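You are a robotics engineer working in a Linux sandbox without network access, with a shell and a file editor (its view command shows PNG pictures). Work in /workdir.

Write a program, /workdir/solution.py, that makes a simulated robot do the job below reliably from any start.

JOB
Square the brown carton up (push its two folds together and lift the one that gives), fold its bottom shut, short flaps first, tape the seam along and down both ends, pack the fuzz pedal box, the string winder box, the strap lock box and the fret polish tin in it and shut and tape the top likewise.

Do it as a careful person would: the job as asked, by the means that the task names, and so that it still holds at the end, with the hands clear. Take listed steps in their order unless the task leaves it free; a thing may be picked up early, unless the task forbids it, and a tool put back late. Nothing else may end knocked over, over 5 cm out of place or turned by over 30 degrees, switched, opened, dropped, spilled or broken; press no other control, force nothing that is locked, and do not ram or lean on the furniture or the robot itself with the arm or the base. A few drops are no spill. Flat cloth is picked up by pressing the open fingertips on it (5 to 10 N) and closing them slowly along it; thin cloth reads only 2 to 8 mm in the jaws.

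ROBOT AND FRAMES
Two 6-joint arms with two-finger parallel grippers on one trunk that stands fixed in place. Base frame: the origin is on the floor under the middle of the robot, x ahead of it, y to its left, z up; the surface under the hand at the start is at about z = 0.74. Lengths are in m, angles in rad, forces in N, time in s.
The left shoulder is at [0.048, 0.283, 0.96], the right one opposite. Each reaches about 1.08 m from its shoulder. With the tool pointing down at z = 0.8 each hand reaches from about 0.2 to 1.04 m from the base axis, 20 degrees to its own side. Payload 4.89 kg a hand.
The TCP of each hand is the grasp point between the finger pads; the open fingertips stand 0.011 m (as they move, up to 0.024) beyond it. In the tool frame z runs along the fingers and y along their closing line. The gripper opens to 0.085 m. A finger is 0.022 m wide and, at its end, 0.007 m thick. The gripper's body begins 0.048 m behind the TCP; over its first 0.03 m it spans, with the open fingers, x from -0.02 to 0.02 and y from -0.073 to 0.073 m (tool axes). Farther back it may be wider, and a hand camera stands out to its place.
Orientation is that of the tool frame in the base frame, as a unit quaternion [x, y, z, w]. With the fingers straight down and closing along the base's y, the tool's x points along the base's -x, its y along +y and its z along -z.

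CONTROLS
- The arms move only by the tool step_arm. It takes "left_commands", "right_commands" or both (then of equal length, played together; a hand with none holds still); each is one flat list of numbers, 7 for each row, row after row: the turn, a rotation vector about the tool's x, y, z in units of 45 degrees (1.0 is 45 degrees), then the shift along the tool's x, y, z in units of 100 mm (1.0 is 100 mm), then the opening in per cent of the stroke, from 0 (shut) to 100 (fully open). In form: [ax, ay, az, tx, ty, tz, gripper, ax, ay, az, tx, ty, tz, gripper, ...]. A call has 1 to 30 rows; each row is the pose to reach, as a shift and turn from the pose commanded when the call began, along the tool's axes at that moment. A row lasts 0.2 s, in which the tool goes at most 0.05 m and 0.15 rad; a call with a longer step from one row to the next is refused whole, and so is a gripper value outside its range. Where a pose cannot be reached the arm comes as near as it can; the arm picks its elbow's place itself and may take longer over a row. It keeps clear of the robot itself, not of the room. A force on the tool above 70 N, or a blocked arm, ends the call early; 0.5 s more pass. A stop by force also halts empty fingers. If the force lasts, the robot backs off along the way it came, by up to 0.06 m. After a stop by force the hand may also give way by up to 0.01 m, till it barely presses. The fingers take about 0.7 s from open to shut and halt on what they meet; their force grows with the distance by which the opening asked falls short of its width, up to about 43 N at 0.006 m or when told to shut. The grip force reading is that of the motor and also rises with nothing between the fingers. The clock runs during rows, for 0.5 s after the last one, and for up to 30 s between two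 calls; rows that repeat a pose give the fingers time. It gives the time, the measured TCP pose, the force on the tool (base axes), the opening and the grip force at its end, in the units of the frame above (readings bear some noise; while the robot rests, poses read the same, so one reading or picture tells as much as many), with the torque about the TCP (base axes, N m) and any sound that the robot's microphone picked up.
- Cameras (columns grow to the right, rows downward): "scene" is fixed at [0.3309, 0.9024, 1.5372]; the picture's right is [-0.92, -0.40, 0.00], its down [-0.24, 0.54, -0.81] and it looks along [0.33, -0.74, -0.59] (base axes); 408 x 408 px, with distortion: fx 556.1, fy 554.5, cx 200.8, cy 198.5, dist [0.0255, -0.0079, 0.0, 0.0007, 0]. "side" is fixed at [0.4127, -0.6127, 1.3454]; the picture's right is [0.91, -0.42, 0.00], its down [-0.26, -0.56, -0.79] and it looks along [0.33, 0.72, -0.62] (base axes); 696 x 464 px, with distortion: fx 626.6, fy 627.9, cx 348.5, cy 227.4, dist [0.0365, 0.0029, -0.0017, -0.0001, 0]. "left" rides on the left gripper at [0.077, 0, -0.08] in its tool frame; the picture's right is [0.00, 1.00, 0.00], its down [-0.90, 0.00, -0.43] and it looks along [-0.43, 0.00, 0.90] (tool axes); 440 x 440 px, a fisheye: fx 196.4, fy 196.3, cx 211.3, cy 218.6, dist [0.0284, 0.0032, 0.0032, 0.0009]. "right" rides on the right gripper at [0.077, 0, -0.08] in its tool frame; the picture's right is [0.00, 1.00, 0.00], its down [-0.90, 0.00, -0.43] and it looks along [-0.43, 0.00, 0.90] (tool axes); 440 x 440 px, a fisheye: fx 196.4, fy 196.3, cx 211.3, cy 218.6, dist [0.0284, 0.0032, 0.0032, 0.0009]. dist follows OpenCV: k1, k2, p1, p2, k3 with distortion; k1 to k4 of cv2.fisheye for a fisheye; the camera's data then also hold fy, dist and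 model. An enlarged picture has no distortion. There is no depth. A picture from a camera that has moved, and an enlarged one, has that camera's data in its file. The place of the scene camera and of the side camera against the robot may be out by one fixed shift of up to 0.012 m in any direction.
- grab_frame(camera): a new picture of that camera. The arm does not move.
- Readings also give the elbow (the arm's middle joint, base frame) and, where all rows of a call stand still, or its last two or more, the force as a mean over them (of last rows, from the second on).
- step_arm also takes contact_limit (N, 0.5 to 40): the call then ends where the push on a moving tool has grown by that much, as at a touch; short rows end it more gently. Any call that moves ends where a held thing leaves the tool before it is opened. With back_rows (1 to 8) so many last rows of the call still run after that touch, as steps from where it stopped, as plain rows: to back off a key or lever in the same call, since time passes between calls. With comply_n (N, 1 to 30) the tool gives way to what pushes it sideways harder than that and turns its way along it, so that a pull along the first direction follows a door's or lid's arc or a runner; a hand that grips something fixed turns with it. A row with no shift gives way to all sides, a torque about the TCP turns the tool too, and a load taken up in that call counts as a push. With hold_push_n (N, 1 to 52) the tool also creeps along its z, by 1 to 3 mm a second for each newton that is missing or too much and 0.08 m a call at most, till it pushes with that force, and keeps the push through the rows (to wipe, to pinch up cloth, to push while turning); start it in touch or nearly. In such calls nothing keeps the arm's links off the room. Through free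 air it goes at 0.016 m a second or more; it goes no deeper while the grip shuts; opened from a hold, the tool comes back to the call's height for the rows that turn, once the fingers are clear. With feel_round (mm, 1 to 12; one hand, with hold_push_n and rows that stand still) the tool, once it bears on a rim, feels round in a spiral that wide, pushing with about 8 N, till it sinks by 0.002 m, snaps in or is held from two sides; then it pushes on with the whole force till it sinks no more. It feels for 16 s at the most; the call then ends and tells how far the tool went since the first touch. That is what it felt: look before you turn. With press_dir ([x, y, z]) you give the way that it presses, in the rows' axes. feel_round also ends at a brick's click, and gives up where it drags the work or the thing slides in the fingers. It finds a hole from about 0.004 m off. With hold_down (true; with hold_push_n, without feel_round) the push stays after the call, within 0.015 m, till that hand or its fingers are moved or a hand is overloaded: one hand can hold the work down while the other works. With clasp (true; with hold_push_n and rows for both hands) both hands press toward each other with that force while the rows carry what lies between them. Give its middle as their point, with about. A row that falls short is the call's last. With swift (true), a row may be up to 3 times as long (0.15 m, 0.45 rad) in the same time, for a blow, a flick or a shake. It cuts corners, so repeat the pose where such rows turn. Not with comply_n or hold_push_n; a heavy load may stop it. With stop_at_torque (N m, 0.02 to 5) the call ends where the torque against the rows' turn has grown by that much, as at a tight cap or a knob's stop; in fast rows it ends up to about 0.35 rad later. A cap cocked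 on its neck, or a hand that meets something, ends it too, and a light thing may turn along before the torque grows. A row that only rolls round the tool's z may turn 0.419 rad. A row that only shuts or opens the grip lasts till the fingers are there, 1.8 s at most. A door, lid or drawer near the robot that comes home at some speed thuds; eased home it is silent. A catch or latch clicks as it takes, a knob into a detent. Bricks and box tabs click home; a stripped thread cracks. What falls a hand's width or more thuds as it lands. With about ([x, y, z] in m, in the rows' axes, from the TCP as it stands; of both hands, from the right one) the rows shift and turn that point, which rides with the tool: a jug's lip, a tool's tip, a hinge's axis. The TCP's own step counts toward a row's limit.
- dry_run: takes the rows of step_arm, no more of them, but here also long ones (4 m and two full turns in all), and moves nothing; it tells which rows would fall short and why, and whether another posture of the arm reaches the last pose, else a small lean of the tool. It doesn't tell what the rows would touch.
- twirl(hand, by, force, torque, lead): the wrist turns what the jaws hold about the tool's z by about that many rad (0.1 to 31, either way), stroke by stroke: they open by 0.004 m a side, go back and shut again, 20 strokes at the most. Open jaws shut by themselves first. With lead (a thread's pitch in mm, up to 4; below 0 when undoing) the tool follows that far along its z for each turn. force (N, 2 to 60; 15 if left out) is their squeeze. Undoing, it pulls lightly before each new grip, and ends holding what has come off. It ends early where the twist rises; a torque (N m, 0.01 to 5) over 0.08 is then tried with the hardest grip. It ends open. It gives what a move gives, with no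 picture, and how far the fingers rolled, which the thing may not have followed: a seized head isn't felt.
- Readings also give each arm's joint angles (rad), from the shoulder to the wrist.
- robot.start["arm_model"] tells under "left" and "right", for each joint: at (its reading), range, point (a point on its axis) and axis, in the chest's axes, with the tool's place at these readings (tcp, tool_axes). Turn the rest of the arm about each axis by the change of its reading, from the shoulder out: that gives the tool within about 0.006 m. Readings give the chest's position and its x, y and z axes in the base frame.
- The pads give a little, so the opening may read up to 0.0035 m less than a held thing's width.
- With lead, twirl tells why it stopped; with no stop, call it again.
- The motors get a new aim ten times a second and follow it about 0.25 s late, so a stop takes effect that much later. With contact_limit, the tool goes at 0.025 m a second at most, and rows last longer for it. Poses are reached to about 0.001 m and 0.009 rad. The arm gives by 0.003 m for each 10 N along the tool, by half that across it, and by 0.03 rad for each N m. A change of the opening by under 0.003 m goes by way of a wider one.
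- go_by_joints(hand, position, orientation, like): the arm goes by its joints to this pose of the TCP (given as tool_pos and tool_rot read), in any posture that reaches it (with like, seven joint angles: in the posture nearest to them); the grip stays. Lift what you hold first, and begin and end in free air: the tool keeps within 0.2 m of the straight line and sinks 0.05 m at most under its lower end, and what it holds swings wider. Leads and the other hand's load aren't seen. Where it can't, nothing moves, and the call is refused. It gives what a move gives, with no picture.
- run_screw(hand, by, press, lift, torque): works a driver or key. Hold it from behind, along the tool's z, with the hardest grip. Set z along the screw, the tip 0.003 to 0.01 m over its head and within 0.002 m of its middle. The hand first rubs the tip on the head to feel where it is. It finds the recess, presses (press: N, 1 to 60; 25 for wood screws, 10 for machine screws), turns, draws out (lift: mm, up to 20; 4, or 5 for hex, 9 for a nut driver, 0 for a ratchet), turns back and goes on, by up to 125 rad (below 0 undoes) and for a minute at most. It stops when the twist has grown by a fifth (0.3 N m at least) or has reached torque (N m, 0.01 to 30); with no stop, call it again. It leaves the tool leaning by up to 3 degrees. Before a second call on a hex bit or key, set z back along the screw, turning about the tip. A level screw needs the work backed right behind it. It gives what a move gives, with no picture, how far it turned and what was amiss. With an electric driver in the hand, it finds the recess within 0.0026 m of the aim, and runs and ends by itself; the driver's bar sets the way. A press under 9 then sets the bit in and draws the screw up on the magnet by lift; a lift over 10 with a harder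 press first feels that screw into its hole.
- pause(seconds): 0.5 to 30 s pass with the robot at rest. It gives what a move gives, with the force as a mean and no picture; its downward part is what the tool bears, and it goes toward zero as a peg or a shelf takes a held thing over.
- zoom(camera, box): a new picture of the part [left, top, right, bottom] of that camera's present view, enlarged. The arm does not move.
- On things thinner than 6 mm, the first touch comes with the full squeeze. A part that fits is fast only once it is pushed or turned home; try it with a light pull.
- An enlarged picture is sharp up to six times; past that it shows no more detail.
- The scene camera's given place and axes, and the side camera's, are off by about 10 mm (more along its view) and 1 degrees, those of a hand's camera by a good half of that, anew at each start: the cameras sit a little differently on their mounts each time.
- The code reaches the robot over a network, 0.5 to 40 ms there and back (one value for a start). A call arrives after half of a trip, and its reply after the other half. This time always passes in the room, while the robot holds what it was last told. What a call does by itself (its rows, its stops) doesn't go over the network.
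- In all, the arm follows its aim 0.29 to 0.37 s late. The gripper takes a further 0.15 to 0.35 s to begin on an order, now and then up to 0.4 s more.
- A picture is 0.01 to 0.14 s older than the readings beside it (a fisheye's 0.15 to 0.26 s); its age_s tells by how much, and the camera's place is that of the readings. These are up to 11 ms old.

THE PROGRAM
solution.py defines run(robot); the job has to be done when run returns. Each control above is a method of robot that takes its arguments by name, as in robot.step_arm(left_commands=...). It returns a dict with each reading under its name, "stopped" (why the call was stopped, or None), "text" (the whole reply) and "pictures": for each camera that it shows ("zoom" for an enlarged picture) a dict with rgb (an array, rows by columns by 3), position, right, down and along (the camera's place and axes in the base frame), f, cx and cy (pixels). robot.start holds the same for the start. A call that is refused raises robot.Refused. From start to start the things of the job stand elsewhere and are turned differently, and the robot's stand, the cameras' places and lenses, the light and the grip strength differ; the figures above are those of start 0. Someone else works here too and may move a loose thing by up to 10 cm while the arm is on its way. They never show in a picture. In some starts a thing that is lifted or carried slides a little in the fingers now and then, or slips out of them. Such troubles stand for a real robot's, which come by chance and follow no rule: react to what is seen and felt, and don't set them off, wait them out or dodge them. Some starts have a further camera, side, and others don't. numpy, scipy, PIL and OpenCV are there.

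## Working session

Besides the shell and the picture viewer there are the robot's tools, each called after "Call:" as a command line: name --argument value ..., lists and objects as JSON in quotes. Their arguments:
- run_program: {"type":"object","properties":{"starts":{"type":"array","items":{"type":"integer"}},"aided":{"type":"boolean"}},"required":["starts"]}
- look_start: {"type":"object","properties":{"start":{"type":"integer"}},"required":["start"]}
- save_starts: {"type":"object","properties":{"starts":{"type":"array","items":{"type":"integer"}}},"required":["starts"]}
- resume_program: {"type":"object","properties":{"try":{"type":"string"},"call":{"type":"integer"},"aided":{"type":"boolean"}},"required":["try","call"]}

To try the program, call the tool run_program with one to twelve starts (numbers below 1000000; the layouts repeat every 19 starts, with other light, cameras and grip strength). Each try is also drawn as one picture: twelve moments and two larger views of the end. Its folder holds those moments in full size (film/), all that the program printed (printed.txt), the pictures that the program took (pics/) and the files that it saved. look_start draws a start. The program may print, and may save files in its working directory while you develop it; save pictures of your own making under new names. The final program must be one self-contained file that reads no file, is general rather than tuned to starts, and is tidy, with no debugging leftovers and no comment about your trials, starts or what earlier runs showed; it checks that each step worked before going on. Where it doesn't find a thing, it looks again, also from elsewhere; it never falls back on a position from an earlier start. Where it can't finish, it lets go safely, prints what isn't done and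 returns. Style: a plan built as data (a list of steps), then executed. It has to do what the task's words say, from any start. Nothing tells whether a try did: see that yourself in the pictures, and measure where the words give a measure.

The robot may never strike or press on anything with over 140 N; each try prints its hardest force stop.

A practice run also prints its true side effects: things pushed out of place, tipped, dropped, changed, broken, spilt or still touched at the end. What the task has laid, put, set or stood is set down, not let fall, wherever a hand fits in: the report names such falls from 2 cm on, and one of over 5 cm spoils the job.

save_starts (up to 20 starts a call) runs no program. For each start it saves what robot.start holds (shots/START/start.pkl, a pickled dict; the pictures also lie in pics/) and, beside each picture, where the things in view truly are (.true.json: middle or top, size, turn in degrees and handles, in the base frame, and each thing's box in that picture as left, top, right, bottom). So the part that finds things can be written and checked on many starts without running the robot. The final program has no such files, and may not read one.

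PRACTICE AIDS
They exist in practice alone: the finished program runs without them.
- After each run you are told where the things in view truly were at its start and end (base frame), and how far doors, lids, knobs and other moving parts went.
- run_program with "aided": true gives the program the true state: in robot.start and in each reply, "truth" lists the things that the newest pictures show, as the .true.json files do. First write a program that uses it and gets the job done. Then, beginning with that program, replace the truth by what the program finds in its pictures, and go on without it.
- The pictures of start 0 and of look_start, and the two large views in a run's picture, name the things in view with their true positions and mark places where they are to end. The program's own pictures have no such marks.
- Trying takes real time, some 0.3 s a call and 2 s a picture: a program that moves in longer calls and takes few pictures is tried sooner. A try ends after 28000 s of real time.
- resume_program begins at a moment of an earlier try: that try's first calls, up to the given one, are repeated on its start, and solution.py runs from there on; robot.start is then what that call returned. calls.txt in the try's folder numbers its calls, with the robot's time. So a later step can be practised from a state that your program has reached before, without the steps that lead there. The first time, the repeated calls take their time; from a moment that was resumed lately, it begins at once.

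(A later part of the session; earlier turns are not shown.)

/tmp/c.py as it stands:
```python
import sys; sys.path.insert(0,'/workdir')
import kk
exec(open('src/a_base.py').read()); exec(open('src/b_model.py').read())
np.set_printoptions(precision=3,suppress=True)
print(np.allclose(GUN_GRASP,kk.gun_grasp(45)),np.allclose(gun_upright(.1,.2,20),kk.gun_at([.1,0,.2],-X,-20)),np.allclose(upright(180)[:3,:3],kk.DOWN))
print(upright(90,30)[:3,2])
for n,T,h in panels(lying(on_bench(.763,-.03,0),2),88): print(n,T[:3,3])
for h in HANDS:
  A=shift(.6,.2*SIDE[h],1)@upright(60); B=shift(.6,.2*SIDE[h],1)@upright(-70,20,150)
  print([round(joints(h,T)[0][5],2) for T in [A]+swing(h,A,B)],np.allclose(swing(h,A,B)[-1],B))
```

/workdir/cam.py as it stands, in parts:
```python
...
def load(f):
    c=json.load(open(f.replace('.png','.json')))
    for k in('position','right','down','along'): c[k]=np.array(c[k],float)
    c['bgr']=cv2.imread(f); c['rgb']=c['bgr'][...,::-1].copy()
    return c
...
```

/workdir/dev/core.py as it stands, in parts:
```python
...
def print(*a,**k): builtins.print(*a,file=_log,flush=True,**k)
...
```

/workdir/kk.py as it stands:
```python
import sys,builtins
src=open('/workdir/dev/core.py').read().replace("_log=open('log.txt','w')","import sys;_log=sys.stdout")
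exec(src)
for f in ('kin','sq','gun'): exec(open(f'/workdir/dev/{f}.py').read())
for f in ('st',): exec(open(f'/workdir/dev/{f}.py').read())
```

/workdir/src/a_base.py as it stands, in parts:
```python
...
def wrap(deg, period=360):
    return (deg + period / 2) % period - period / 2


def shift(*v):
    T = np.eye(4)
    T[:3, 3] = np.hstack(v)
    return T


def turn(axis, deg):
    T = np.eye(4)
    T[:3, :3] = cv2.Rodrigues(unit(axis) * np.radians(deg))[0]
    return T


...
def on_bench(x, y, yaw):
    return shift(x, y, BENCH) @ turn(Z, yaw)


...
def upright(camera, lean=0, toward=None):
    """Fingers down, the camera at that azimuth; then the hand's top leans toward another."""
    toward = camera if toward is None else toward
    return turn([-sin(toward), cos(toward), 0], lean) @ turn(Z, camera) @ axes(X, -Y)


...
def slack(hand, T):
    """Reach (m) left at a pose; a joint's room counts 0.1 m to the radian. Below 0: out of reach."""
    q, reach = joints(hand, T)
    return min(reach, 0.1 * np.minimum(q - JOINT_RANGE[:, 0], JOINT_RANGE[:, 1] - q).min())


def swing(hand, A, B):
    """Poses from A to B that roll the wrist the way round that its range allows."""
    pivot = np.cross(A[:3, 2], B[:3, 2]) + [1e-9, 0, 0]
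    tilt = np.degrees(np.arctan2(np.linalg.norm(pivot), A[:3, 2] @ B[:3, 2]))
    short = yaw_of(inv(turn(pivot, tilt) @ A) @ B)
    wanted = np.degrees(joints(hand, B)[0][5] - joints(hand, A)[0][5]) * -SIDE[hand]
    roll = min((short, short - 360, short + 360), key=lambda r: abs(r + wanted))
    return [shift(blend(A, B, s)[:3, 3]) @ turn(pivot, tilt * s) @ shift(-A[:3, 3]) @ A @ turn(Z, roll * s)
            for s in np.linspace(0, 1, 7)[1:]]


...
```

```bash
cd /workdir && python3 - <<'E'
import json
for c in ('right','side'):
    d=json.load(open(f'shots/0/pics/000_{c}.true.json'))
    for t in (d if isinstance(d,list) else d.get('things',d)):
        print(c,t)
print(json.load(open('shots/0/pics/000_right.json')))
E
cat runs/031*/printed.txt | head -30; ls runs/031*; cat runs/031*/calls.txt | tail -5; cat dev/e5.py dev/e6.py dev/e7.py
```

```text
right {'name': 'brown carton', 'centre': [0.763, -0.03, 0.742], 'size': [0.2, 0.101, 0.004], 'yaw': -90.0, 'tilt': 0, 'foot_top_z': [0.74, 0.743]}
right {'name': 'fuzz pedal box', 'centre': [0.68, 0.146, 0.761], 'size': [0.105, 0.055, 0.042], 'yaw': -159.0, 'tilt': 0, 'foot_top_z': [0.74, 0.782], 'box': [358, 157, 391, 212]}
right {'name': 'brown carton inside', 'top': [0.718, -0.03, 0.813], 'size': [0.188, 0.128], 'yaw': -90.0}
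right {'name': 'string winder box', 'centre': [0.904, 0.191, 0.755], 'size': [0.1, 0.04, 0.03], 'yaw': -164.0, 'tilt': 0, 'foot_top_z': [0.74, 0.77], 'box': [348, 242, 370, 279]}
right {'name': 'strap lock box', 'centre': [0.656, 0.241, 0.753], 'size': [0.07, 0.046, 0.026], 'yaw': -92.0, 'tilt': 0, 'foot_top_z': [0.74, 0.766], 'box': [386, 167, 412, 190]}
right {'name': 'fret polish tin', 'centre': [0.8, 0.198, 0.755], 'size': [0.051, 0.051, 0.03], 'yaw': -60.0, 'tilt': 0, 'foot_top_z': [0.74, 0.77], 'box': [363, 219, 383, 241]}
right {'name': 'bridge saddle', 'centre': [0.54, 0.355, 0.749], 'size': [0.021, 0.016, 0.018], 'yaw': -90.0, 'tilt': 0, 'foot_top_z': [0.74, 0.758], 'box': [421, 137, 433, 148]}
right {'name': 'brown carton back bottom flap', 'centre': [0.677, -0.17, 0.751], 'handles': [[0.649, -0.202, 0.751]], 'moves': 'turns', 'axis': [0.0, -1.0, 0.0], 'pivot': [0.712, -0.17, 0.751], 'now': 0.0, 'shut_open': [90.0, 0.0], 'box': [194, 156, 297, 194]}
right {'name': 'bass knob', 'centre': [0.596, 0.355, 0.749], 'size': [0.02, 0.02, 0.018], 'yaw': -90.0, 'tilt': 0, 'foot_top_z': [0.74, 0.758], 'box': [418, 156, 428, 167]}
right {'name': 'brown carton right bottom flap', 'centre': [0.681, -0.2, 0.744], 'handles': [[0.653, -0.178, 0.743]], 'moves': 'turns', 'axis': [0.0, 1.0, -0.03], 'pivot': [0.716, -0.2, 0.744], 'now': -0.0, 'shut_open': [90.0, 0.0]}
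right {'name': 'brown carton back wall', 'centre': [0.763, -0.17, 0.751], 'moves': 'turns', 'axis': [-1.0, 0.0, 0.0], 'pivot': [0.763, -0.27, 0.749], 'now': 178.0, 'shut_open': [90.0, 0.0], 'box': [194, 192, 293, 238]}
right {'name': 'brown carton right wall', 'centre': [0.763, -0.2, 0.744], 'moves': 'turns', 'axis': [-1.0, 0.0, 0.0], 'pivot': [0.763, -0.13, 0.743], 'now': 2.0, 'shut_open': [90.0, 0.0]}
right {'name': 'bridge saddle', 'centre': [0.54, 0.41, 0.749], 'size': [0.021, 0.016, 0.018], 'yaw': -90.0, 'tilt': 0, 'foot_top_z': [0.74, 0.758], 'box': [430, 140, 439, 151]}
right {'name': 'bridge thumb nut', 'centre': [0.596, 0.41, 0.75], 'size': [0.025, 0.025, 0.02], 'yaw': -90.0, 'tilt': 0, 'foot_top_z': [0.74, 0.76], 'box': [426, 158, 438, 171]}
right {'name': 'bass knob', 'centre': [0.652, 0.41, 0.749], 'size': [0.02, 0.02, 0.018], 'yaw': -90.0, 'tilt': 0, 'foot_top_z': [0.74, 0.758], 'box': [423, 178, 432, 187]}
right {'name': 'red tape gun', 'centre': [0.809, -0.373, 0.769], 'size': [0.307, 0.125, 0.058], 'yaw': 5.0, 'tilt': 0, 'foot_top_z': [0.74, 0.798], 'handles': [[0.717, -0.398, 0.769]], 'box': [116, 166, 182, 301]}
side {'name': 'brown carton', 'centre': [0.763, -0.03, 0.742], 'size': [0.2, 0.101, 0.004], 'yaw': -90.0, 'tilt': 0, 'foot_top_z': [0.74, 0.743]}
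side {'name': 'fuzz pedal box', 'centre': [0.68, 0.146, 0.761], 'size': [0.105, 0.055, 0.042], 'yaw': -159.0, 'tilt': 0, 'foot_top_z': [0.74, 0.782], 'box': [269, 168, 341, 230]}
side {'name': 'brown carton inside', 'top': [0.718, -0.03, 0.813], 'size': [0.188, 0.128], 'yaw': -90.0}
side {'name': 'string winder box', 'centre': [0.904, 0.191, 0.755], 'size': [0.1, 0.04, 0.03], 'yaw': -164.0, 'tilt': 0, 'foot_top_z': [0.74, 0.77], 'box': [386, 140, 443, 179]}
side {'name': 'strap lock box', 'centre': [0.656, 0.241, 0.753], 'size': [0.07, 0.046, 0.026], 'yaw': -92.0, 'tilt': 0, 'foot_top_z': [0.74, 0.766], 'box': [253, 155, 292, 195]}
side {'name': 'fret polish tin', 'centre': [0.8, 0.198, 0.755], 'size': [0.051, 0.051, 0.03], 'yaw': -60.0, 'tilt': 0, 'foot_top_z': [0.74, 0.77], 'box': [345, 152, 376, 183]}
side {'name': 'bridge saddle', 'centre': [0.54, 0.355, 0.749], 'size': [0.021, 0.016, 0.018], 'yaw': -90.0, 'tilt': 0, 'foot_top_z': [0.74, 0.758], 'box': [182, 150, 195, 166]}
side {'name': 'brown carton back bottom flap', 'centre': [0.677, -0.17, 0.751], 'handles': [[0.649, -0.202, 0.751]], 'moves': 'turns', 'axis': [0.0, -1.0, 0.0], 'pivot': [0.712, -0.17, 0.751], 'now': 0.0, 'shut_open': [90.0, 0.0], 'box': [339, 284, 465, 415]}
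side {'name': 'bass knob', 'centre': [0.596, 0.355, 0.749], 'size': [0.02, 0.02, 0.018], 'yaw': -90.0, 'tilt': 0, 'foot_top_z': [0.74, 0.758], 'box': [213, 145, 226, 159]}
side {'name': 'brown carton right bottom flap', 'centre': [0.681, -0.2, 0.744], 'handles': [[0.653, -0.178, 0.743]], 'moves': 'turns', 'axis': [0.0, 1.0, -0.03], 'pivot': [0.716, -0.2, 0.744], 'now': -0.0, 'shut_open': [90.0, 0.0], 'box': [412, 394, 465, 417]}
side {'name': 'brown carton back wall', 'centre': [0.763, -0.17, 0.751], 'moves': 'turns', 'axis': [-1.0, 0.0, 0.0], 'pivot': [0.763, -0.27, 0.749], 'now': 178.0, 'shut_open': [90.0, 0.0], 'box': [385, 262, 540, 396]}
side {'name': 'brown carton right wall', 'centre': [0.763, -0.2, 0.744], 'moves': 'turns', 'axis': [-1.0, 0.0, 0.0], 'pivot': [0.763, -0.13, 0.743], 'now': 2.0, 'shut_open': [90.0, 0.0], 'box': [467, 368, 536, 397]}
side {'name': 'bridge saddle', 'centre': [0.54, 0.41, 0.749], 'size': [0.021, 0.016, 0.018], 'yaw': -90.0, 'tilt': 0, 'foot_top_z': [0.74, 0.758], 'box': [175, 135, 187, 151]}
side {'name': 'bridge thumb nut', 'centre': [0.596, 0.41, 0.75], 'size': [0.025, 0.025, 0.02], 'yaw': -90.0, 'tilt': 0, 'foot_top_z': [0.74, 0.76], 'box': [204, 129, 219, 145]}
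side {'name': 'bass knob', 'centre': [0.652, 0.41, 0.749], 'size': [0.02, 0.02, 0.018], 'yaw': -90.0, 'tilt': 0, 'foot_top_z': [0.74, 0.758], 'box': [235, 125, 246, 138]}
side {'name': 'red tape gun', 'centre': [0.809, -0.373, 0.769], 'size': [0.307, 0.125, 0.058], 'yaw': 5.0, 'tilt': 0, 'foot_top_z': [0.74, 0.798], 'handles': [[0.717, -0.398, 0.769]], 'box': [540, 352, 713, 469]}
{'position': [0.5955, -0.2385, 1.1239], 'right': [-0.0011, 1.0, -0.0002], 'down': [0.9024, 0.0011, 0.4308], 'along': [0.4308, 0.0003, -0.9024], 'f': 196.4, 'cx': 211.3, 'cy': 218.6, 'fy': 196.3, 'dist': [0.0284, 0.0032, 0.0032, 0.0009], 'model': 'fisheye', 'age_s': 0.182}
calls.txt
film
film.png
log.txt
pics
printed.txt
solution.py
167 327.6 s step_arm
168 329.1 s step_arm
169 332.6 s step_arm
170 332.6 s grab_frame
171 332.6 s zoom
def run(robot):
    b=Bot(robot,dict(left=100,right=0))
    C=pose([0.696,-0.079,0.74]); G=inv(C)@wall_pinch(C,88,0.04,0.006,35)
    S=pose([.73,-.11,.74])
    b.move('left off',left=pose([.62,.16,1.08],frame([.2,-.6,-.75],[1,0.2,0])))
    b.move('again',right=[wall_pinch(C,a,0.04,0.006,35) for a in(100,110,120,130,134)],dwell=10);b.tell(keys=('wall',))
    b.move('again',right=[wall_pinch(C,a,0.04,0.006,35) for a in(120,110,100,90)],dwell=1);b.tell(keys=('wall',))
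    G=inv(C)@wall_pinch(C,90,0.04,0.006,35)
    b.move('turn',right=[K@G for K in tip_up(C,S)],v=.02); b.tell('left')
    b.move('set',right=shift(0,0,-.003)@S@LIE@G,v=.005,contact_limit=3); b.tell()
    b.move('let',gr=25,dwell=3)
    b.move('up',right=shift(0,0,.06)@b.T['right']); b.tell('left')
    for out in(-X,X):
        S=truth_stand(b)
        F=lambda a: flap_finger(S,.171,out,a)
        b.move('to',right=shift(0,0,.03)@F(0),gr=0)
        b.move('touch',right=F(0),v=.01,dwell=2)
        prev=0
        for top,dw in((20,0),(45,0),(90,0),(115,0),(135,0),(135,25)) if out[0]<0 else ((135,0),):
            if not b.move(f'fold{top}',right=[F(a) for a in np.arange(prev,top+1,5)],v=.01,dwell=2+dw): return
            b.tell(keys=('bottom flap','wall','carton'))
            prev=top
            if top<90: continue
            prev=max(0,top-65)
            b.move('back',right=[F(a) for a in np.linspace(top,prev,8)],v=.01,dwell=3); b.tell('left' if top==135 else None)
        b.move('up',right=pose([*b.T['right'][:2,3],1.04],DOWN))
def run(robot):
    b=Bot(robot,dict(left=100,right=0))
    b.move('up',right=pose([.76,-.105,1.1],DOWN)); b.pic('right')
    S=truth_walls(b)
    for out in(-X,):
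        F=lambda a: flap_finger(S,.168,out,a)
        prev=0
        b.move('to',right=shift(0,0,.012)@F(prev),gr=0)
        b.move('touch',right=shift(0,0,-.005)@F(prev),v=.002,contact_limit=2); print(fmt(F(0)[:3,3]))
        b.move('touch',right=F(0),dwell=2);b.tell()
        for top,dw in((10,0),(25,0),(45,0),(90,0),(115,0),(115,25)):
            if not b.move(f'fold{top}',right=[F(a) for a in np.linspace(prev,top,8)],v=.01,dwell=2+dw): return
            b.tell(keys=('bottom flap',))
            prev=top
            if top<90: continue
            prev=max(0,top-75)
            b.move('back',right=[F(a) for a in np.linspace(top,prev,8)],v=.01,dwell=3); b.tell(keys=('bottom flap',))
        b.move('up',right=pose([*b.T['right'][:2,3],1.06],DOWN)); b.tell('right')
    S=truth_walls(b)
    F=lambda a: flap_finger(S,.172,-Y,a)
    b.move('to',right=shift(0,0,.012)@F(0),gr=0)
    b.move('touch',right=shift(0,0,-.005)@F(0),v=.002,contact_limit=2); print(fmt(F(0)[:3,3]))
    b.move('touch',right=F(0),dwell=2)
    for a in range(10,91,10):
        b.move(f'long{a}',right=[F(a-5),F(a)],v=.01,dwell=2); b.tell()
        if np.linalg.norm(b.force('right'))>15: break
    b.move('up',right=pose([*b.T['right'][:2,3],1.06],DOWN)); b.tell('right')
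def run(robot):
    b=Bot(robot,dict(left=100,right=0))
    b.pic('right'); S=truth_walls(b)
    LF=lambda a: ride(S,.172,1,a,-.01,np.interp(a,[0,55],[20,35]))
    b.move('over',right=spread(S,.168,.11,-.04),left=shift(0,.0,.08)@LF(0),gl=0,gr=100)
    b.move('hold',right=spread(S,.168,-.002,-.04),left=shift(0,0,.01)@LF(0),v=.015,dwell=2)
    b.move('touch',left=shift(0,0,-.006)@LF(0),v=.002,contact_limit=3); off=b.T['left'][:3,3]-LF(0)[:3,3]; print(fmt(off,4))
    P=lambda a: shift(off*np.clip((70-a)/30,0,1))@LF(a)@shift(0,0,.004*np.clip((60-a)/20,0,1))
    b.move('fold',left=[P(a) for a in np.linspace(0,90,19)],v=.01,dwell=2);b.tell()
    b.move('press',left=shift(0,0,-.004)@b.T['left'],dwell=2);b.tell()
    if [t['now'] for t in b.o['truth'] if 'front bottom' in t['name']][0]<80: return
    if not b.move('off',right=spread(S,.168,.11,-.04)): return
    b.tell('right'); S=truth_walls(b)
    RF=lambda a: long_finger(S,.172,-1,a,.02,r=.06,lean=30)
    b.move('round',right=[shift(0,-.03,.08)@RF(0),shift(0,-.02,0)@RF(0)],gr=0)
    for a0,a1 in((0,20),(20,45),(45,90)):
        b.move('fold',right=[RF(a) for a in np.linspace(a0,a1,8)],v=.01,dwell=2);b.tell()
    b.move('press',right=shift(0,0,-.003)@b.T['right'],dwell=2);b.tell()
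    b.move('along',left=shift(-.055,0,.004)@b.T['left'],right=shift(.04,0,.002)@b.T['right'],v=.01);b.tell()
    b.move('swing',left=straddle(S,.172,-.06,.002,30,0,.018),v=.01);b.tell()
    b.move('open',left=straddle(S,.172,-.06,.002,30,40,0.0),gl=40,v=.004);b.tell()
    b.move('press',left=straddle(S,.172,-.06,-.006,30,40,0.0),dwell=2);b.tell()
    b.move('off',right=[shift(0,-.02,.08)@b.T['right'],pose([.72,-.36,1.03],DOWN)],gr=60);b.tell('right')
    G=pose([0.717,-0.398,0.769],rot(Z,5)); H=gun_grasp(45)
    b.move('to gun',right=G@H@shift(0,0,-.07)); b.move('in',right=G@H,v=.02); b.move('grip',gr=0,dwell=5)
    b.move('lift',right=shift(-.02,0,.2)@G@H,dwell=3); b.tell('left')
```

```bash
cd /workdir && for d in runs/0{18,19,20,21,22,23,24,25}; do echo == $d $(tail -1 $d/calls.txt); grep -c . $d/log.txt; done; sed 's/red tape gun.*//' runs/018/log.txt | cut -c1-190 | tail -22;  sed 's/red tape gun.*//' runs/019/log.txt | cut -c1-190 | head -40
```

```text
== runs/018
== runs/019
== runs/020
== runs/021
== runs/022
== runs/023
== runs/024
== runs/025tail: cannot open 'runs/018/calls.txt' for reading: No such file or directory
grep: runs/018/log.txt: No such file or directory
tail: cannot open 'runs/019/calls.txt' for reading: No such file or directory
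grep: runs/019/log.txt: No such file or directory
tail: cannot open 'runs/020/calls.txt' for reading: No such file or directory
grep: runs/020/log.txt: No such file or directory
tail: cannot open 'runs/021/calls.txt' for reading: No such file or directory
grep: runs/021/log.txt: No such file or directory
tail: cannot open 'runs/022/calls.txt' for reading: No such file or directory
grep: runs/022/log.txt: No such file or directory
tail: cannot open 'runs/023/calls.txt' for reading: No such file or directory
grep: runs/023/log.txt: No such file or directory
tail: cannot open 'runs/024/calls.txt' for reading: No such file or directory
grep: runs/024/log.txt: No such file or directory
tail: cannot open 'runs/025/calls.txt' for reading: No such file or directory
grep: runs/025/log.txt: No such file or directory
sed: can't read runs/018/log.txt: No such file or directory
sed: can't read runs/019/log.txt: No such file or directory
```

```bash
cd /workdir && ls runs | tail -16 | tr '\n' ' '; for n in 018 019 020 021; do d=$(ls -d runs/$n*); echo == $d; sed 's/red tape gun.*//' $d/log.txt | grep -E "fold|back|TRUTH|long" | sed -E 's/ e[0-9.]+\/[0-9.]+//; s/ M\(.*//' | cut -c1-130 | tail -24; done
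```

```text
016_start0 017_start0 018_start0 019_start0 020_start0 021_start0 022_start0 023_start0 024_start0 025_start0 026_start0 027_start0 028_start0 029_start0 030_start0 031_start0 == runs/018_start0
   TRUTH C@[0.728, -0.031, 0.861],y-173.0,t90 babo=0 bato=1 baW=97 frbo=0 frto=1 lebo=-0 leW=83 ribo=1 rito=-0 riW=83
[14] fold45  r:(688,-108,986) F(0.1,-0.2,0.0)
   TRUTH C@[0.728, -0.031, 0.861],y-173.0,t90 babo=0 bato=1 baW=97 frbo=0 frto=1 lebo=-0 leW=83 ribo=1 rito=-0 riW=83
[15] fold90  r:(701,-108,936) F(-0.4,-0.3,-0.2)
   TRUTH C@[0.728, -0.031, 0.861],y-173.0,t90 babo=0 bato=1 baW=97 frbo=0 frto=1 lebo=-0 leW=83 ribo=1 rito=-0 riW=83
[16] back  r:(668,-111,999) F(0.0,0.1,-0.3)
   TRUTH C@[0.728, -0.031, 0.861],y-173.0,t90 babo=0 bato=1 baW=97 frbo=0 frto=1 lebo=-0 leW=83 ribo=1 rito=-0 riW=83
[17] fold115  r:(697,-108,915) F(-0.4,0.2,0.2)
   TRUTH C@[0.728, -0.031, 0.861],y-173.0,t90 babo=0 bato=1 baW=97 frbo=0 frto=1 lebo=-0 leW=83 ribo=1 rito=-0 riW=83
[18] back  r:(693,-108,980) F(-0.3,0.1,0.2)
   TRUTH C@[0.728, -0.031, 0.861],y-173.0,t90 babo=0 bato=1 baW=97 frbo=0 frto=1 lebo=-0 leW=83 ribo=1 rito=-0 riW=83
[19] fold135  r:(685,-110,902) F(-0.1,-0.1,-0.2)
   TRUTH C@[0.728, -0.031, 0.861],y-173.0,t90 babo=0 bato=1 baW=97 frbo=0 frto=1 lebo=-0 leW=83 ribo=1 rito=-0 riW=83
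[20] back  r:(700,-107,960) F(-0.1,0.0,-0.1)
   TRUTH C@[0.728, -0.031, 0.861],y-173.0,t90 babo=0 bato=1 baW=97 frbo=0 frto=1 lebo=-0 leW=83 ribo=1 rito=-0 riW=83
[22] fold135  r:(684,-108,902) F(-0.0,-0.0,0.0)
[23] fold135  r:(684,-108,902) F(0.2,-0.1,0.1)
   TRUTH C@[0.728, -0.031, 0.861],y-173.0,t90 babo=0 bato=1 baW=97 frbo=0 frto=1 lebo=-0 leW=83 ribo=1 rito=-0 riW=83
[24] back  r:(699,-107,959) F(0.0,0.1,0.2)
   TRUTH C@[0.728, -0.031, 0.861],y-173.0,t90 babo=0 bato=1 baW=97 frbo=0 frto=1 lebo=-0 leW=83 ribo=1 rito=-0 riW=83
[29] fold135  r:(788,-95,901) F(-0.5,-0.5,2.1)
   TRUTH C@[0.744, -0.032, 0.861],y-174.0,t90 babo=0 bato=1 baW=93 frbo=-0 frto=0 lebo=123 leto=-0 leW=87 ribo=1 riW=87
[30] back  r:(773,-97,959) F(0.2,0.0,0.3)
   TRUTH C@[0.744, -0.032, 0.861],y-174.0,t90 babo=0 bato=1 baW=93 frbo=-0 frto=0 lebo=69 leto=-0 leW=87 ribo=1 riW=87
== runs/019_start0
[21] fold148  r:(815,-96,904) F(-1.3,-0.1,2.5)
   TRUTH babo=0 frbo=-0 lebo=124 ribo=1
[22] back  r:(787,-100,958) F(0.3,-0.1,0.2)
   TRUTH babo=0 frbo=-0 lebo=70 ribo=1
   TRUTH C@[0.766, -0.029, 0.861],y-174.0,t90 babo=0 bato=1 baW=93 frbo=-0 frto=1 lebo=70 leto=-0 leW=87 ribo=1 riW=87
[27] long10  r:(776,-160,1007) F(0.1,0.2,-0.0)
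   TRUTH C@[0.766, -0.029, 0.861],y-174.0,t90 babo=0 bato=1 baW=93 frbo=-0 lebo=70 leto=-0 leW=87 ribo=1 rito=0 riW=87
[28] long20  r:(774,-148,1005) F(0.0,-0.1,-0.1)
   TRUTH C@[0.766, -0.029, 0.861],y-174.0,t90 babo=0 bato=1 baW=93 frbo=-0 lebo=70 leto=-0 leW=87 ribo=1 rito=0 riW=87
[29] long30  r:(773,-136,1000) F(0.1,0.1,-0.0)
   TRUTH C@[0.766, -0.029, 0.861],y-174.0,t90 babo=0 bato=1 baW=93 frbo=-0 lebo=70 leto=-0 leW=87 ribo=1 rito=0 riW=87
[30] long40  r:(772,-127,994) F(-0.1,0.1,-0.1)
   TRUTH C@[0.766, -0.029, 0.861],y-174.0,t90 babo=0 bato=1 baW=93 frbo=-0 lebo=70 leto=-0 leW=87 ribo=1 rito=0 riW=87
[31] long50  r:(771,-119,985) F(-0.3,-0.1,0.1)
   TRUTH C@[0.766, -0.029, 0.861],y-174.0,t90 babo=0 bato=1 baW=93 frbo=-0 frto=1 lebo=70 leto=-0 leW=87 ribo=1 riW=87
[32] long60  r:(772,-113,976) F(0.2,0.1,0.4)
   TRUTH C@[0.766, -0.029, 0.861],y-174.0,t90 babo=0 bato=1 baW=93 frbo=-0 frto=1 lebo=70 leto=-0 leW=87 ribo=1 riW=87
[33] long70  r:(771,-108,965) F(-0.0,-0.4,-0.1)
   TRUTH C@[0.766, -0.029, 0.861],y-174.0,t90 babo=0 bato=1 baW=93 frbo=-0 frto=1 lebo=70 leto=-0 leW=87 ribo=1 riW=87
[34] long80  r:(771,-108,954) F(0.1,0.0,-0.0)
   TRUTH C@[0.766, -0.029, 0.861],y-174.0,t90 babo=0 bato=1 baW=93 frbo=-0 frto=1 lebo=70 leto=-0 leW=87 ribo=1 riW=87
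[35] long90  r:(771,-108,943) F(-0.2,0.0,0.0)
   TRUTH C@[0.766, -0.029, 0.861],y-174.0,t90 babo=0 bato=1 baW=93 frbo=-0 frto=1 lebo=70 leto=-0 leW=87 ribo=1 riW=87
   TRUTH C@[0.766, -0.029, 0.861],y-174.0,t90 babo=0 bato=1 baW=93 frbo=-0 frto=1 lebo=70 leW=87 ribo=1 rito=0 riW=87
== runs/020_start0
[8] fold45  r:(698,-110,987) F(1.6,-0.2,7.4)
   TRUTH babo=0 frbo=-0 lebo=65 ribo=40
[9] fold90  r:(712,-108,935) F(1.4,-0.5,2.6)
   TRUTH babo=-0 frbo=-0 lebo=65 ribo=89
[10] back  r:(664,-113,999) F(-0.1,0.1,0.1)
   TRUTH babo=-0 frbo=-0 lebo=65 ribo=46
[11] fold115  r:(706,-109,913) F(0.7,0.8,2.1)
   TRUTH babo=-0 frbo=-0 lebo=65 ribo=107
[12] back  r:(692,-110,987) F(-0.1,-0.1,-0.0)
   TRUTH babo=-0 frbo=-0 lebo=65 ribo=56
[13] fold115  r:(707,-108,911) F(-0.1,-0.1,0.0)
[14] fold115  r:(707,-108,911) F(0.0,-0.1,-0.2)
   TRUTH babo=-0 frbo=-0 lebo=65 ribo=56
[15] back  r:(691,-110,987) F(0.1,-0.3,0.1)
   TRUTH babo=-0 frbo=-0 lebo=65 ribo=56
   TRUTH C@[0.724, -0.032, 0.861],y-175.0,t90 babo=-0 bato=0 baW=92 frbo=-0 frto=1 lebo=65 leW=88 ribo=56 rito=0 riW=88
    >> stopped in row 8 (right hand): the force on the tool changed by as much as was asked; the commanded pose now lies on the ro
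[21] long10  r:(732,-165,1006) F(1.3,-1.9,5.6)
   TRUTH C@[0.723, -0.024, 0.861],y-175.0,t90 babo=2 bato=-2 baW=92 frbo=-0 lebo=65 leto=-0 leW=88 ribo=56 rito=0 riW=88
[22] long20  r:(732,-154,1006) F(0.8,-2.5,9.2)
   TRUTH C@[0.721, -0.015, 0.861],y-176.0,t90 babo=4 bato=-4 baW=91 frbo=-0 lebo=65 leto=-0 leW=89 ribo=56 rito=0 riW=89
[23] long30  r:(731,-144,1005) F(4.3,-3.9,17.2)
   TRUTH C@[0.72, -0.006, 0.86],y-176.0,t90 babo=4 bato=-10 baW=90 frbo=-0 lebo=65 leto=-0 leW=90 ribo=56 rito=0 riW=90
   TRUTH C@[0.72, -0.004, 0.861],y-176.0,t90 babo=-0 bato=-0 baW=91 frbo=-0 lebo=64 leto=-0 leW=89 ribo=56 rito=0 riW=89
== runs/021_start0
   TRUTH C@[0.723, -0.018, 0.86],y-175.0,t89 babo=-0 baW=90 frbo=10 frto=12 lebo=73 leto=-0 leW=90 ribo=71 rito=0 riW=90
[6] fold  r:(745,-169,982) F(-2.5,-7.1,4.0)
   TRUTH C@[0.723, -0.015, 0.859],y-175.0,t89 babo=9 baW=90 frbo=10 frto=14 lebo=73 leto=-0 leW=90 ribo=71 rito=0 riW=90
[7] fold  r:(747,-162,975) F(-1.0,-0.1,-0.5)
   TRUTH C@[0.716, -0.003, 0.861],y-169.0,t88 babo=1 bato=-1 baW=93 frbo=-0 frto=7 lebo=100 leW=87 ribo=97 rito=0 riW=87
[8] fold  r:(759,-118,943) F(2.3,-6.2,5.2)
   TRUTH C@[0.695, 0.031, 0.86],y-158.0,t89 babo=6 bato=-2 baW=92 frbo=4 frto=12 lebo=98 leW=88 ribo=98 rito=0 riW=88
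   TRUTH C@[0.695, 0.032, 0.86],y-158.0,t89 babo=5 bato=-2 baW=92 frbo=5 frto=12 lebo=98 leW=88 ribo=98 rito=0 riW=88
   TRUTH C@[0.692, 0.036, 0.861],y-157.0,t90 babo=1 bato=-2 baW=92 frbo=1 lebo=65 leto=-0 leW=88 ribo=56 rito=0 riW=88
[13] fold  l:(666,-57,972) F(0.3,-0.2,0.1)
   TRUTH C@[0.692, 0.037, 0.861],y-157.0,t90 babo=1 bato=-2 baW=92 frbo=1 lebo=65 leto=-0 leW=88 ribo=56 rito=0 riW=88
[14] fold  l:(670,-96,942) F(0.8,0.4,4.5)
   TRUTH C@[0.692, 0.036, 0.861],y-157.0,t90 babo=1 bato=-1 baW=93 frbo=1 lebo=65 leto=-0 leW=87 ribo=81 rito=0 riW=87
   TRUTH C@[0.708, 0.031, 0.862],y-162.0,t90 babo=-2 bato=0 baW=93 frbo=1 lebo=65 leto=-0 leW=87 ribo=75 rito=0 riW=87
   TRUTH C@[0.708, 0.03, 0.862],y-162.0,t90 babo=-2 bato=0 baW=93 frbo=1 lebo=65 leto=-0 leW=87 ribo=88 rito=0 riW=87
   TRUTH C@[0.709, 0.03, 0.862],y-162.0,t90 babo=-2 bato=0 baW=92 frbo=1 frto=1 lebo=65 leW=88 ribo=88 rito=0 riW=88
   TRUTH C@[0.709, 0.03, 0.861],y-162.0,t90 babo=-2 bato=0 baW=92 frbo=1 lebo=65 leW=88 ribo=89 rito=0 riW=88 
```

```bash
cd /workdir && cat dev/kin.py && python3 - <<'E'
import re
s=open('src/a_base.py').read()
s=s.replace("key=lambda r: abs(r + wanted))","key=lambda r: abs(r - wanted))")
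open('src/a_base.py','w').write(s)
E
python3 /tmp/c.py | tail -3; sed 's/red tape gun.*//' runs/028_start0/log.txt | cut -c1-150 | head -70; head -60 runs/028_start0/solution.py | tail -0; sed -n '/^def run/,$p' runs/028_start0/solution.py
```

```text
LIMITS=np.array([[-2.967,2.967],[-1.658,1.955],[0.035,2.862],[-1.152,4.765],[-2.967,2.967],[-3.054,3.054]])
def ik(h,T,flip=1):
    """joint angles, reach left (m) and link points for a TCP pose"""
    s=1 if h=='left' else -1
    base=np.array([0.06,0.42*s,0.96]); zt=T[:3,2]
    W=T[:3,3]-0.242*zt; d=W-base; r=np.hypot(d[0],d[1])
    psi=np.arctan2(d[1],d[0])+s*np.arcsin(min(1,0.134/r))
    f=np.array([np.cos(psi),np.sin(psi),0]); n=np.array([-f[1],f[0],0])
    e=flip*unit(np.cross(zt,n)); P=W-0.1*e
    a,b=(P-base)@f,P[2]-base[2]; L=np.hypot(a,b)
    q3=np.arccos(np.clip((L*L-.425**2-.392**2)/(2*.425*.392),-1,1))
    q2=np.arctan2(a,b)-np.arctan2(.392*np.sin(q3),.425+.392*np.cos(q3))
    q4=(q2+q3+np.pi/2-np.arctan2(e@f,e[2])+1.335)%(2*np.pi)-1.335
    q5=flip*np.arccos(np.clip(-s*zt@n,-1,1))
    q6=-s*np.arctan2(e@T[:3,1],-e@T[:3,0])
    E=base+.425*(f*np.sin(q2)+Z*np.cos(q2))
    pts=dict(shoulder=base-s*.138*n,elbow_in=E-s*.138*n,elbow=E-s*.007*n,w1=P+s*.127*n,w2=P,w3=W)
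    return np.array([-s*psi,q2,q3,q4,q5,q6]),0.8168-L,pts
def margin(h,T,flip=1):
    q,left,_=ik(h,T,flip)
    m=np.minimum(q-LIMITS[:,0],LIMITS[:,1]-q); m[2]=LIMITS[2,1]-q[2]
    return left,m.min(),int(m.argmin())+1,abs(np.sin(q[4]))
right lower [ 0.849 -0.17   0.75 ]
[np.float64(-1.94), np.float64(-1.28), np.float64(-0.62), np.float64(0.04), np.float64(0.71), np.float64(1.37), np.float64(2.04)] True
[np.float64(2.25), np.float64(1.6), np.float64(0.94), np.float64(0.28), np.float64(-0.37), np.float64(-1.03), np.float64(-1.69)] True
[1] press  r:(784,-86,1130) e3.1/0.6 F(-0.1,-0.5,4.4) M(-0.16,0.42,0.01) g22
    >> heard: rip
[6] go  r:(751,-96,1130) e3.4/0.2 F(1.1,0.5,4.6) M(0.01,0.14,-0.01) g22
    >> heard: rip
[9] off  l:(656,-110,965) e3.9/0.4 F(-0.3,0.2,0.1) M(0.00,0.00,0.01) g34
   TRUTH C@[0.71, -0.03, 0.861],y-164.0,t90 babo=90 baW=88 frbo=90 frto=0 lebo=90 leW=92 ribo=90 rito=0 riW=92 
[10] round  l:(717,-43,943) e4.9/0.5 F(-0.1,0.3,-0.7) M(0.02,-0.03,0.04) g0
[11] touch  l:(717,-45,940) e11.5/0.4 F(-1.0,0.2,1.3) M(0.01,0.01,0.02) g0
    >> stopped in row 6 (left hand): the force on the tool changed by as much as was asked; the commanded pose now lies on the row's line, as far alon
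   TRUTH C@[0.711, -0.031, 0.861],y-164.0,t90 babo=90 baW=88 frbo=90 frto=-0 lebo=90 leW=92 ribo=90 rito=0 riW=92 
[12] go  r:(700,-112,1132) e3.6/0.4 F(0.0,0.0,-3.2) M(-0.02,0.11,0.01) g22
    >> heard: rip
[13] go  r:(627,-133,1132) e3.9/0.5 F(-0.3,0.0,-3.8) M(-0.04,0.18,0.02) g22
    >> heard: rip
   TRUTH C@[0.711, -0.031, 0.861],y-164.0,t90 babo=90 baW=88 frbo=90 frto=-0 lebo=90 leW=92 ribo=90 rito=0 riW=92 
def run(robot):
    b=Bot(robot,dict(left=40,right=0))
    S=pose([.733,-.099,.74],rot(Z,16)); H=gun_grasp(45); top=.174
    K=lambda x,z,lean: S@gun_at([x,0,z],-X,lean)@H
    def look(x,z=top): b.zoomat('side',at(S,[x,0,z]),90); b.zoomat('scene',at(S,[x,0,z]),45)
    b.move('press',right=K(.02,top+.008,0),dwell=3); look(.03)
    b.move('go',right=K(-.015,top+.008,0),v=.005,dwell=2); look(.0)
    side=lambda dz: S@tool([0,.052,top+dz],rot(X,-35)@rot(Z,-90)@DOWN,[.011,0,tip(0)])
    b.move('off',left=shift(-.01,0,.03)@b.T['left'],dwell=4);b.tell()
    b.move('round',left=[shift(-.04,.1,.03)@b.T['left'],side(.03),side(.008)],gl=0)
    b.move('touch',left=side(-.012),v=.002,contact_limit=8);b.tell()
    for x,z,l in((-.05,top+.008,-5),(-.09,top+.008,-15)):
        b.move('go',right=K(x,z,l),v=.005,dwell=2)
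    b.tell(); look(-.03)
```

```bash
cd /workdir && cat > /tmp/p.py <<'E'
exec(open('src/a_base.py').read()); exec(open('src/b_model.py').read())
import json
OFF=[(0,0),(.1,-.05),(0,-.15),(-.05,-.05),(.05,-.1),(-.05,-.15),(0,-.2),(.1,-.1),(.05,-.2)]
def tool(F,x,y,tilt,cam,lean,up=0): return F@shift(x,y,0.007+up)@turn(X,tilt)@shift(0,0,.012)@upright(cam,lean,180)@shift(0,0,-.02)
for cx,cy,yaw in((.725,-.065,-13),(.68,-.03,-13),(.68,-.03,-30),(.68,-.02,0)):
  print(cx,cy,yaw)
  for name,a in dict(fuzz=(-.04,.036,20,0,0),fuzzl=(-.025,.036,20,0,8),wind=(.047,-.036,-20,180,22),strap=(-.045,-.036,-20,0,0),tin=(.06,.036,20,180,24),entry=(-.04,0,0,0,0,.2)).items():
    print('  ',name,' '.join(f"{slack('left',tool(on_bench(cx+dx,cy+dy,yaw),*a)):+.3f}" for dx,dy in OFF))
L=json.load(open('layouts.json'))
for i,l in enumerate(L):
  s=''
  for n in('fuzz pedal box','string winder box','strap lock box','fret polish tin'):
    x,y,yaw=l[n]; d=np.hypot(x-.06,y-.42); az=np.degrees(np.arctan2(y-.42,x-.06))
    s+=f' | {x-l["off"][0]:.2f} {y-l["off"][1]:.2f} d{d:.2f} a{wrap(yaw-az,180):+3.0f}'
  print(i,l['off'],s)
E
python3 /tmp/p.py
```

```text
0.725 -0.065 -13
   fuzz +0.025 +0.004 +0.006 +0.034 +0.007 +0.038 -0.033 -0.029 -0.065
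   fuzzl +0.021 +0.020 +0.026 +0.031 +0.028 +0.041 -0.012 -0.008 -0.045
   wind +0.097 +0.049 +0.066 +0.098 +0.061 +0.084 +0.031 +0.020 -0.006
   strap +0.010 +0.011 +0.028 +0.020 +0.019 +0.031 +0.033 +0.017 +0.003
   tin +0.090 +0.010 +0.016 +0.091 +0.016 +0.050 -0.021 -0.022 -0.055
   entry +0.016 -0.012 -0.001 +0.025 -0.004 +0.032 -0.036 -0.041 -0.069
0.68 -0.03 -13
   fuzz +0.024 +0.023 +0.041 +0.034 +0.032 +0.045 +0.024 +0.028 -0.009
   fuzzl +0.020 +0.019 +0.037 +0.031 +0.028 +0.042 +0.042 +0.025 +0.011
   wind +0.107 +0.086 +0.089 +0.108 +0.088 +0.096 +0.080 +0.078 +0.052
   strap +0.008 +0.009 +0.027 +0.018 +0.018 +0.031 +0.033 +0.015 +0.029
   tin +0.096 +0.068 +0.073 +0.093 +0.073 +0.088 +0.035 +0.036 +0.002
   entry +0.015 +0.015 +0.032 +0.025 +0.023 +0.035 +0.018 +0.014 -0.015
0.68 -0.03 -30
   fuzz -0.008 -0.008 +0.009 +0.002 -0.000 +0.013 +0.013 -0.004 +0.009
   fuzzl -0.004 -0.003 +0.004 -0.003 -0.005 +0.008 +0.009 -0.009 +0.005
   wind +0.104 +0.085 +0.088 +0.108 +0.087 +0.096 +0.080 +0.070 +0.046
   strap +0.008 +0.007 -0.006 -0.002 -0.002 -0.003 -0.001 +0.001 -0.004
   tin +0.102 +0.079 +0.081 +0.103 +0.081 +0.089 +0.050 +0.050 +0.017
   entry -0.001 -0.001 +0.001 -0.007 -0.008 +0.004 +0.005 -0.007 -0.010
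0.68 -0.02 0
   fuzz +0.047 +0.046 +0.052 +0.057 +0.054 +0.067 +0.014 +0.017 -0.019
   fuzzl +0.045 +0.043 +0.061 +0.055 +0.052 +0.065 +0.031 +0.036 -0.001
   wind +0.108 +0.087 +0.090 +0.109 +0.089 +0.097 +0.082 +0.080 +0.060
   strap +0.033 +0.034 +0.052 +0.043 +0.043 +0.055 +0.057 +0.040 +0.053
   tin +0.090 +0.062 +0.067 +0.088 +0.067 +0.087 +0.029 +0.030 -0.004
   entry +0.038 +0.038 +0.054 +0.047 +0.046 +0.058 +0.020 +0.015 -0.013
0 [0, 0]  | 0.68 0.15 d0.68 a+45 | 0.90 0.19 d0.87 a+31 | 0.66 0.24 d0.62 a-75 | 0.80 0.20 d0.77 a-43
1 [0.1, -0.05]  | 0.70 0.16 d0.80 a-57 | 0.85 0.30 d0.90 a -5 | 0.74 0.29 d0.80 a-86 | 0.82 0.22 d0.90 a-89
2 [0, -0.15]  | 0.88 0.29 d0.87 a -8 | 0.84 0.17 d0.87 a-51 | 0.70 0.17 d0.75 a-85 | 0.96 0.19 d0.97 a+86
3 [0, -0.05]  | 0.70 0.14 d0.72 a+27 | 0.81 0.13 d0.83 a-66 | 0.89 0.22 d0.87 a-34 | 0.63 0.25 d0.61 a -9
4 [-0.05, -0.05]  | 0.70 0.14 d0.68 a+11 | 0.87 0.18 d0.81 a-80 | 0.64 0.27 d0.57 a+78 | 0.76 0.23 d0.69 a+30
5 [0, -0.05]  | 0.70 0.14 d0.72 a+27 | 0.90 0.18 d0.88 a-58 | 0.70 0.28 d0.67 a-87 | 0.81 0.20 d0.80 a-35
6 [0.05, -0.1]  | 0.70 0.14 d0.79 a+29 | 0.87 0.26 d0.90 a-89 | 0.69 0.28 d0.72 a+43 | 0.79 0.23 d0.83 a-69
7 [-0.05, 0]  | 0.68 0.16 d0.63 a-73 | 0.92 0.23 d0.83 a+10 | 0.77 0.17 d0.70 a-87 | 0.81 0.26 d0.72 a+14
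8 [0, -0.15]  | 0.66 0.13 d0.75 a+61 | 0.80 0.22 d0.82 a+42 | 0.70 0.27 d0.71 a-56 | 0.91 0.23 d0.92 a+55
9 [0, -0.1]  | 0.71 0.16 d0.74 a +8 | 0.86 0.16 d0.88 a+11 | 0.64 0.29 d0.63 a-41 | 0.83 0.27 d0.81 a-65
10 [-0.05, -0.15]  | 0.70 0.14 d0.73 a+36 | 0.84 0.14 d0.85 a+30 | 0.69 0.30 d0.64 a+48 | 0.87 0.25 d0.82 a+47
11 [0, -0.1]  | 0.70 0.14 d0.74 a+31 | 0.89 0.21 d0.89 a+27 | 0.65 0.28 d0.64 a-62 | 0.77 0.25 d0.76 a-15
12 [0, -0.2]  | 0.79 0.14 d0.87 a+18 | 0.83 0.27 d0.84 a+88 | 0.67 0.23 d0.73 a+80 | 0.95 0.21 d0.98 a-64
13 [0.1, -0.1]  | 0.73 0.17 d0.85 a+41 | 0.88 0.19 d0.98 a-10 | 0.66 0.29 d0.74 a -2 | 0.78 0.27 d0.86 a-21
14 [0.1, -0.05]  | 0.70 0.16 d0.80 a+17 | 0.90 0.17 d0.99 a+48 | 0.70 0.28 d0.76 a-76 | 0.79 0.26 d0.85 a-63
15 [-0.05, -0.15]  | 0.70 0.14 d0.73 a+36 | 0.91 0.16 d0.90 a+11 | 0.70 0.21 d0.69 a+38 | 0.81 0.25 d0.77 a+73
16 [0, -0.1]  | 0.74 0.14 d0.78 a+33 | 0.92 0.22 d0.91 a+77 | 0.68 0.22 d0.69 a+45 | 0.80 0.24 d0.79 a+25
17 [0.05, -0.2]  | 0.67 0.16 d0.81 a+33 | 0.86 0.19 d0.95 a+45 | 0.65 0.28 d0.73 a-39 | 0.75 0.24 d0.83 a -5
18 [0.05, 0]  | 0.69 0.17 d0.73 a+47 | 0.84 0.13 d0.88 a+22 | 0.68 0.29 d0.69 a+47 | 0.86 0.22 d0.87 a +4
```

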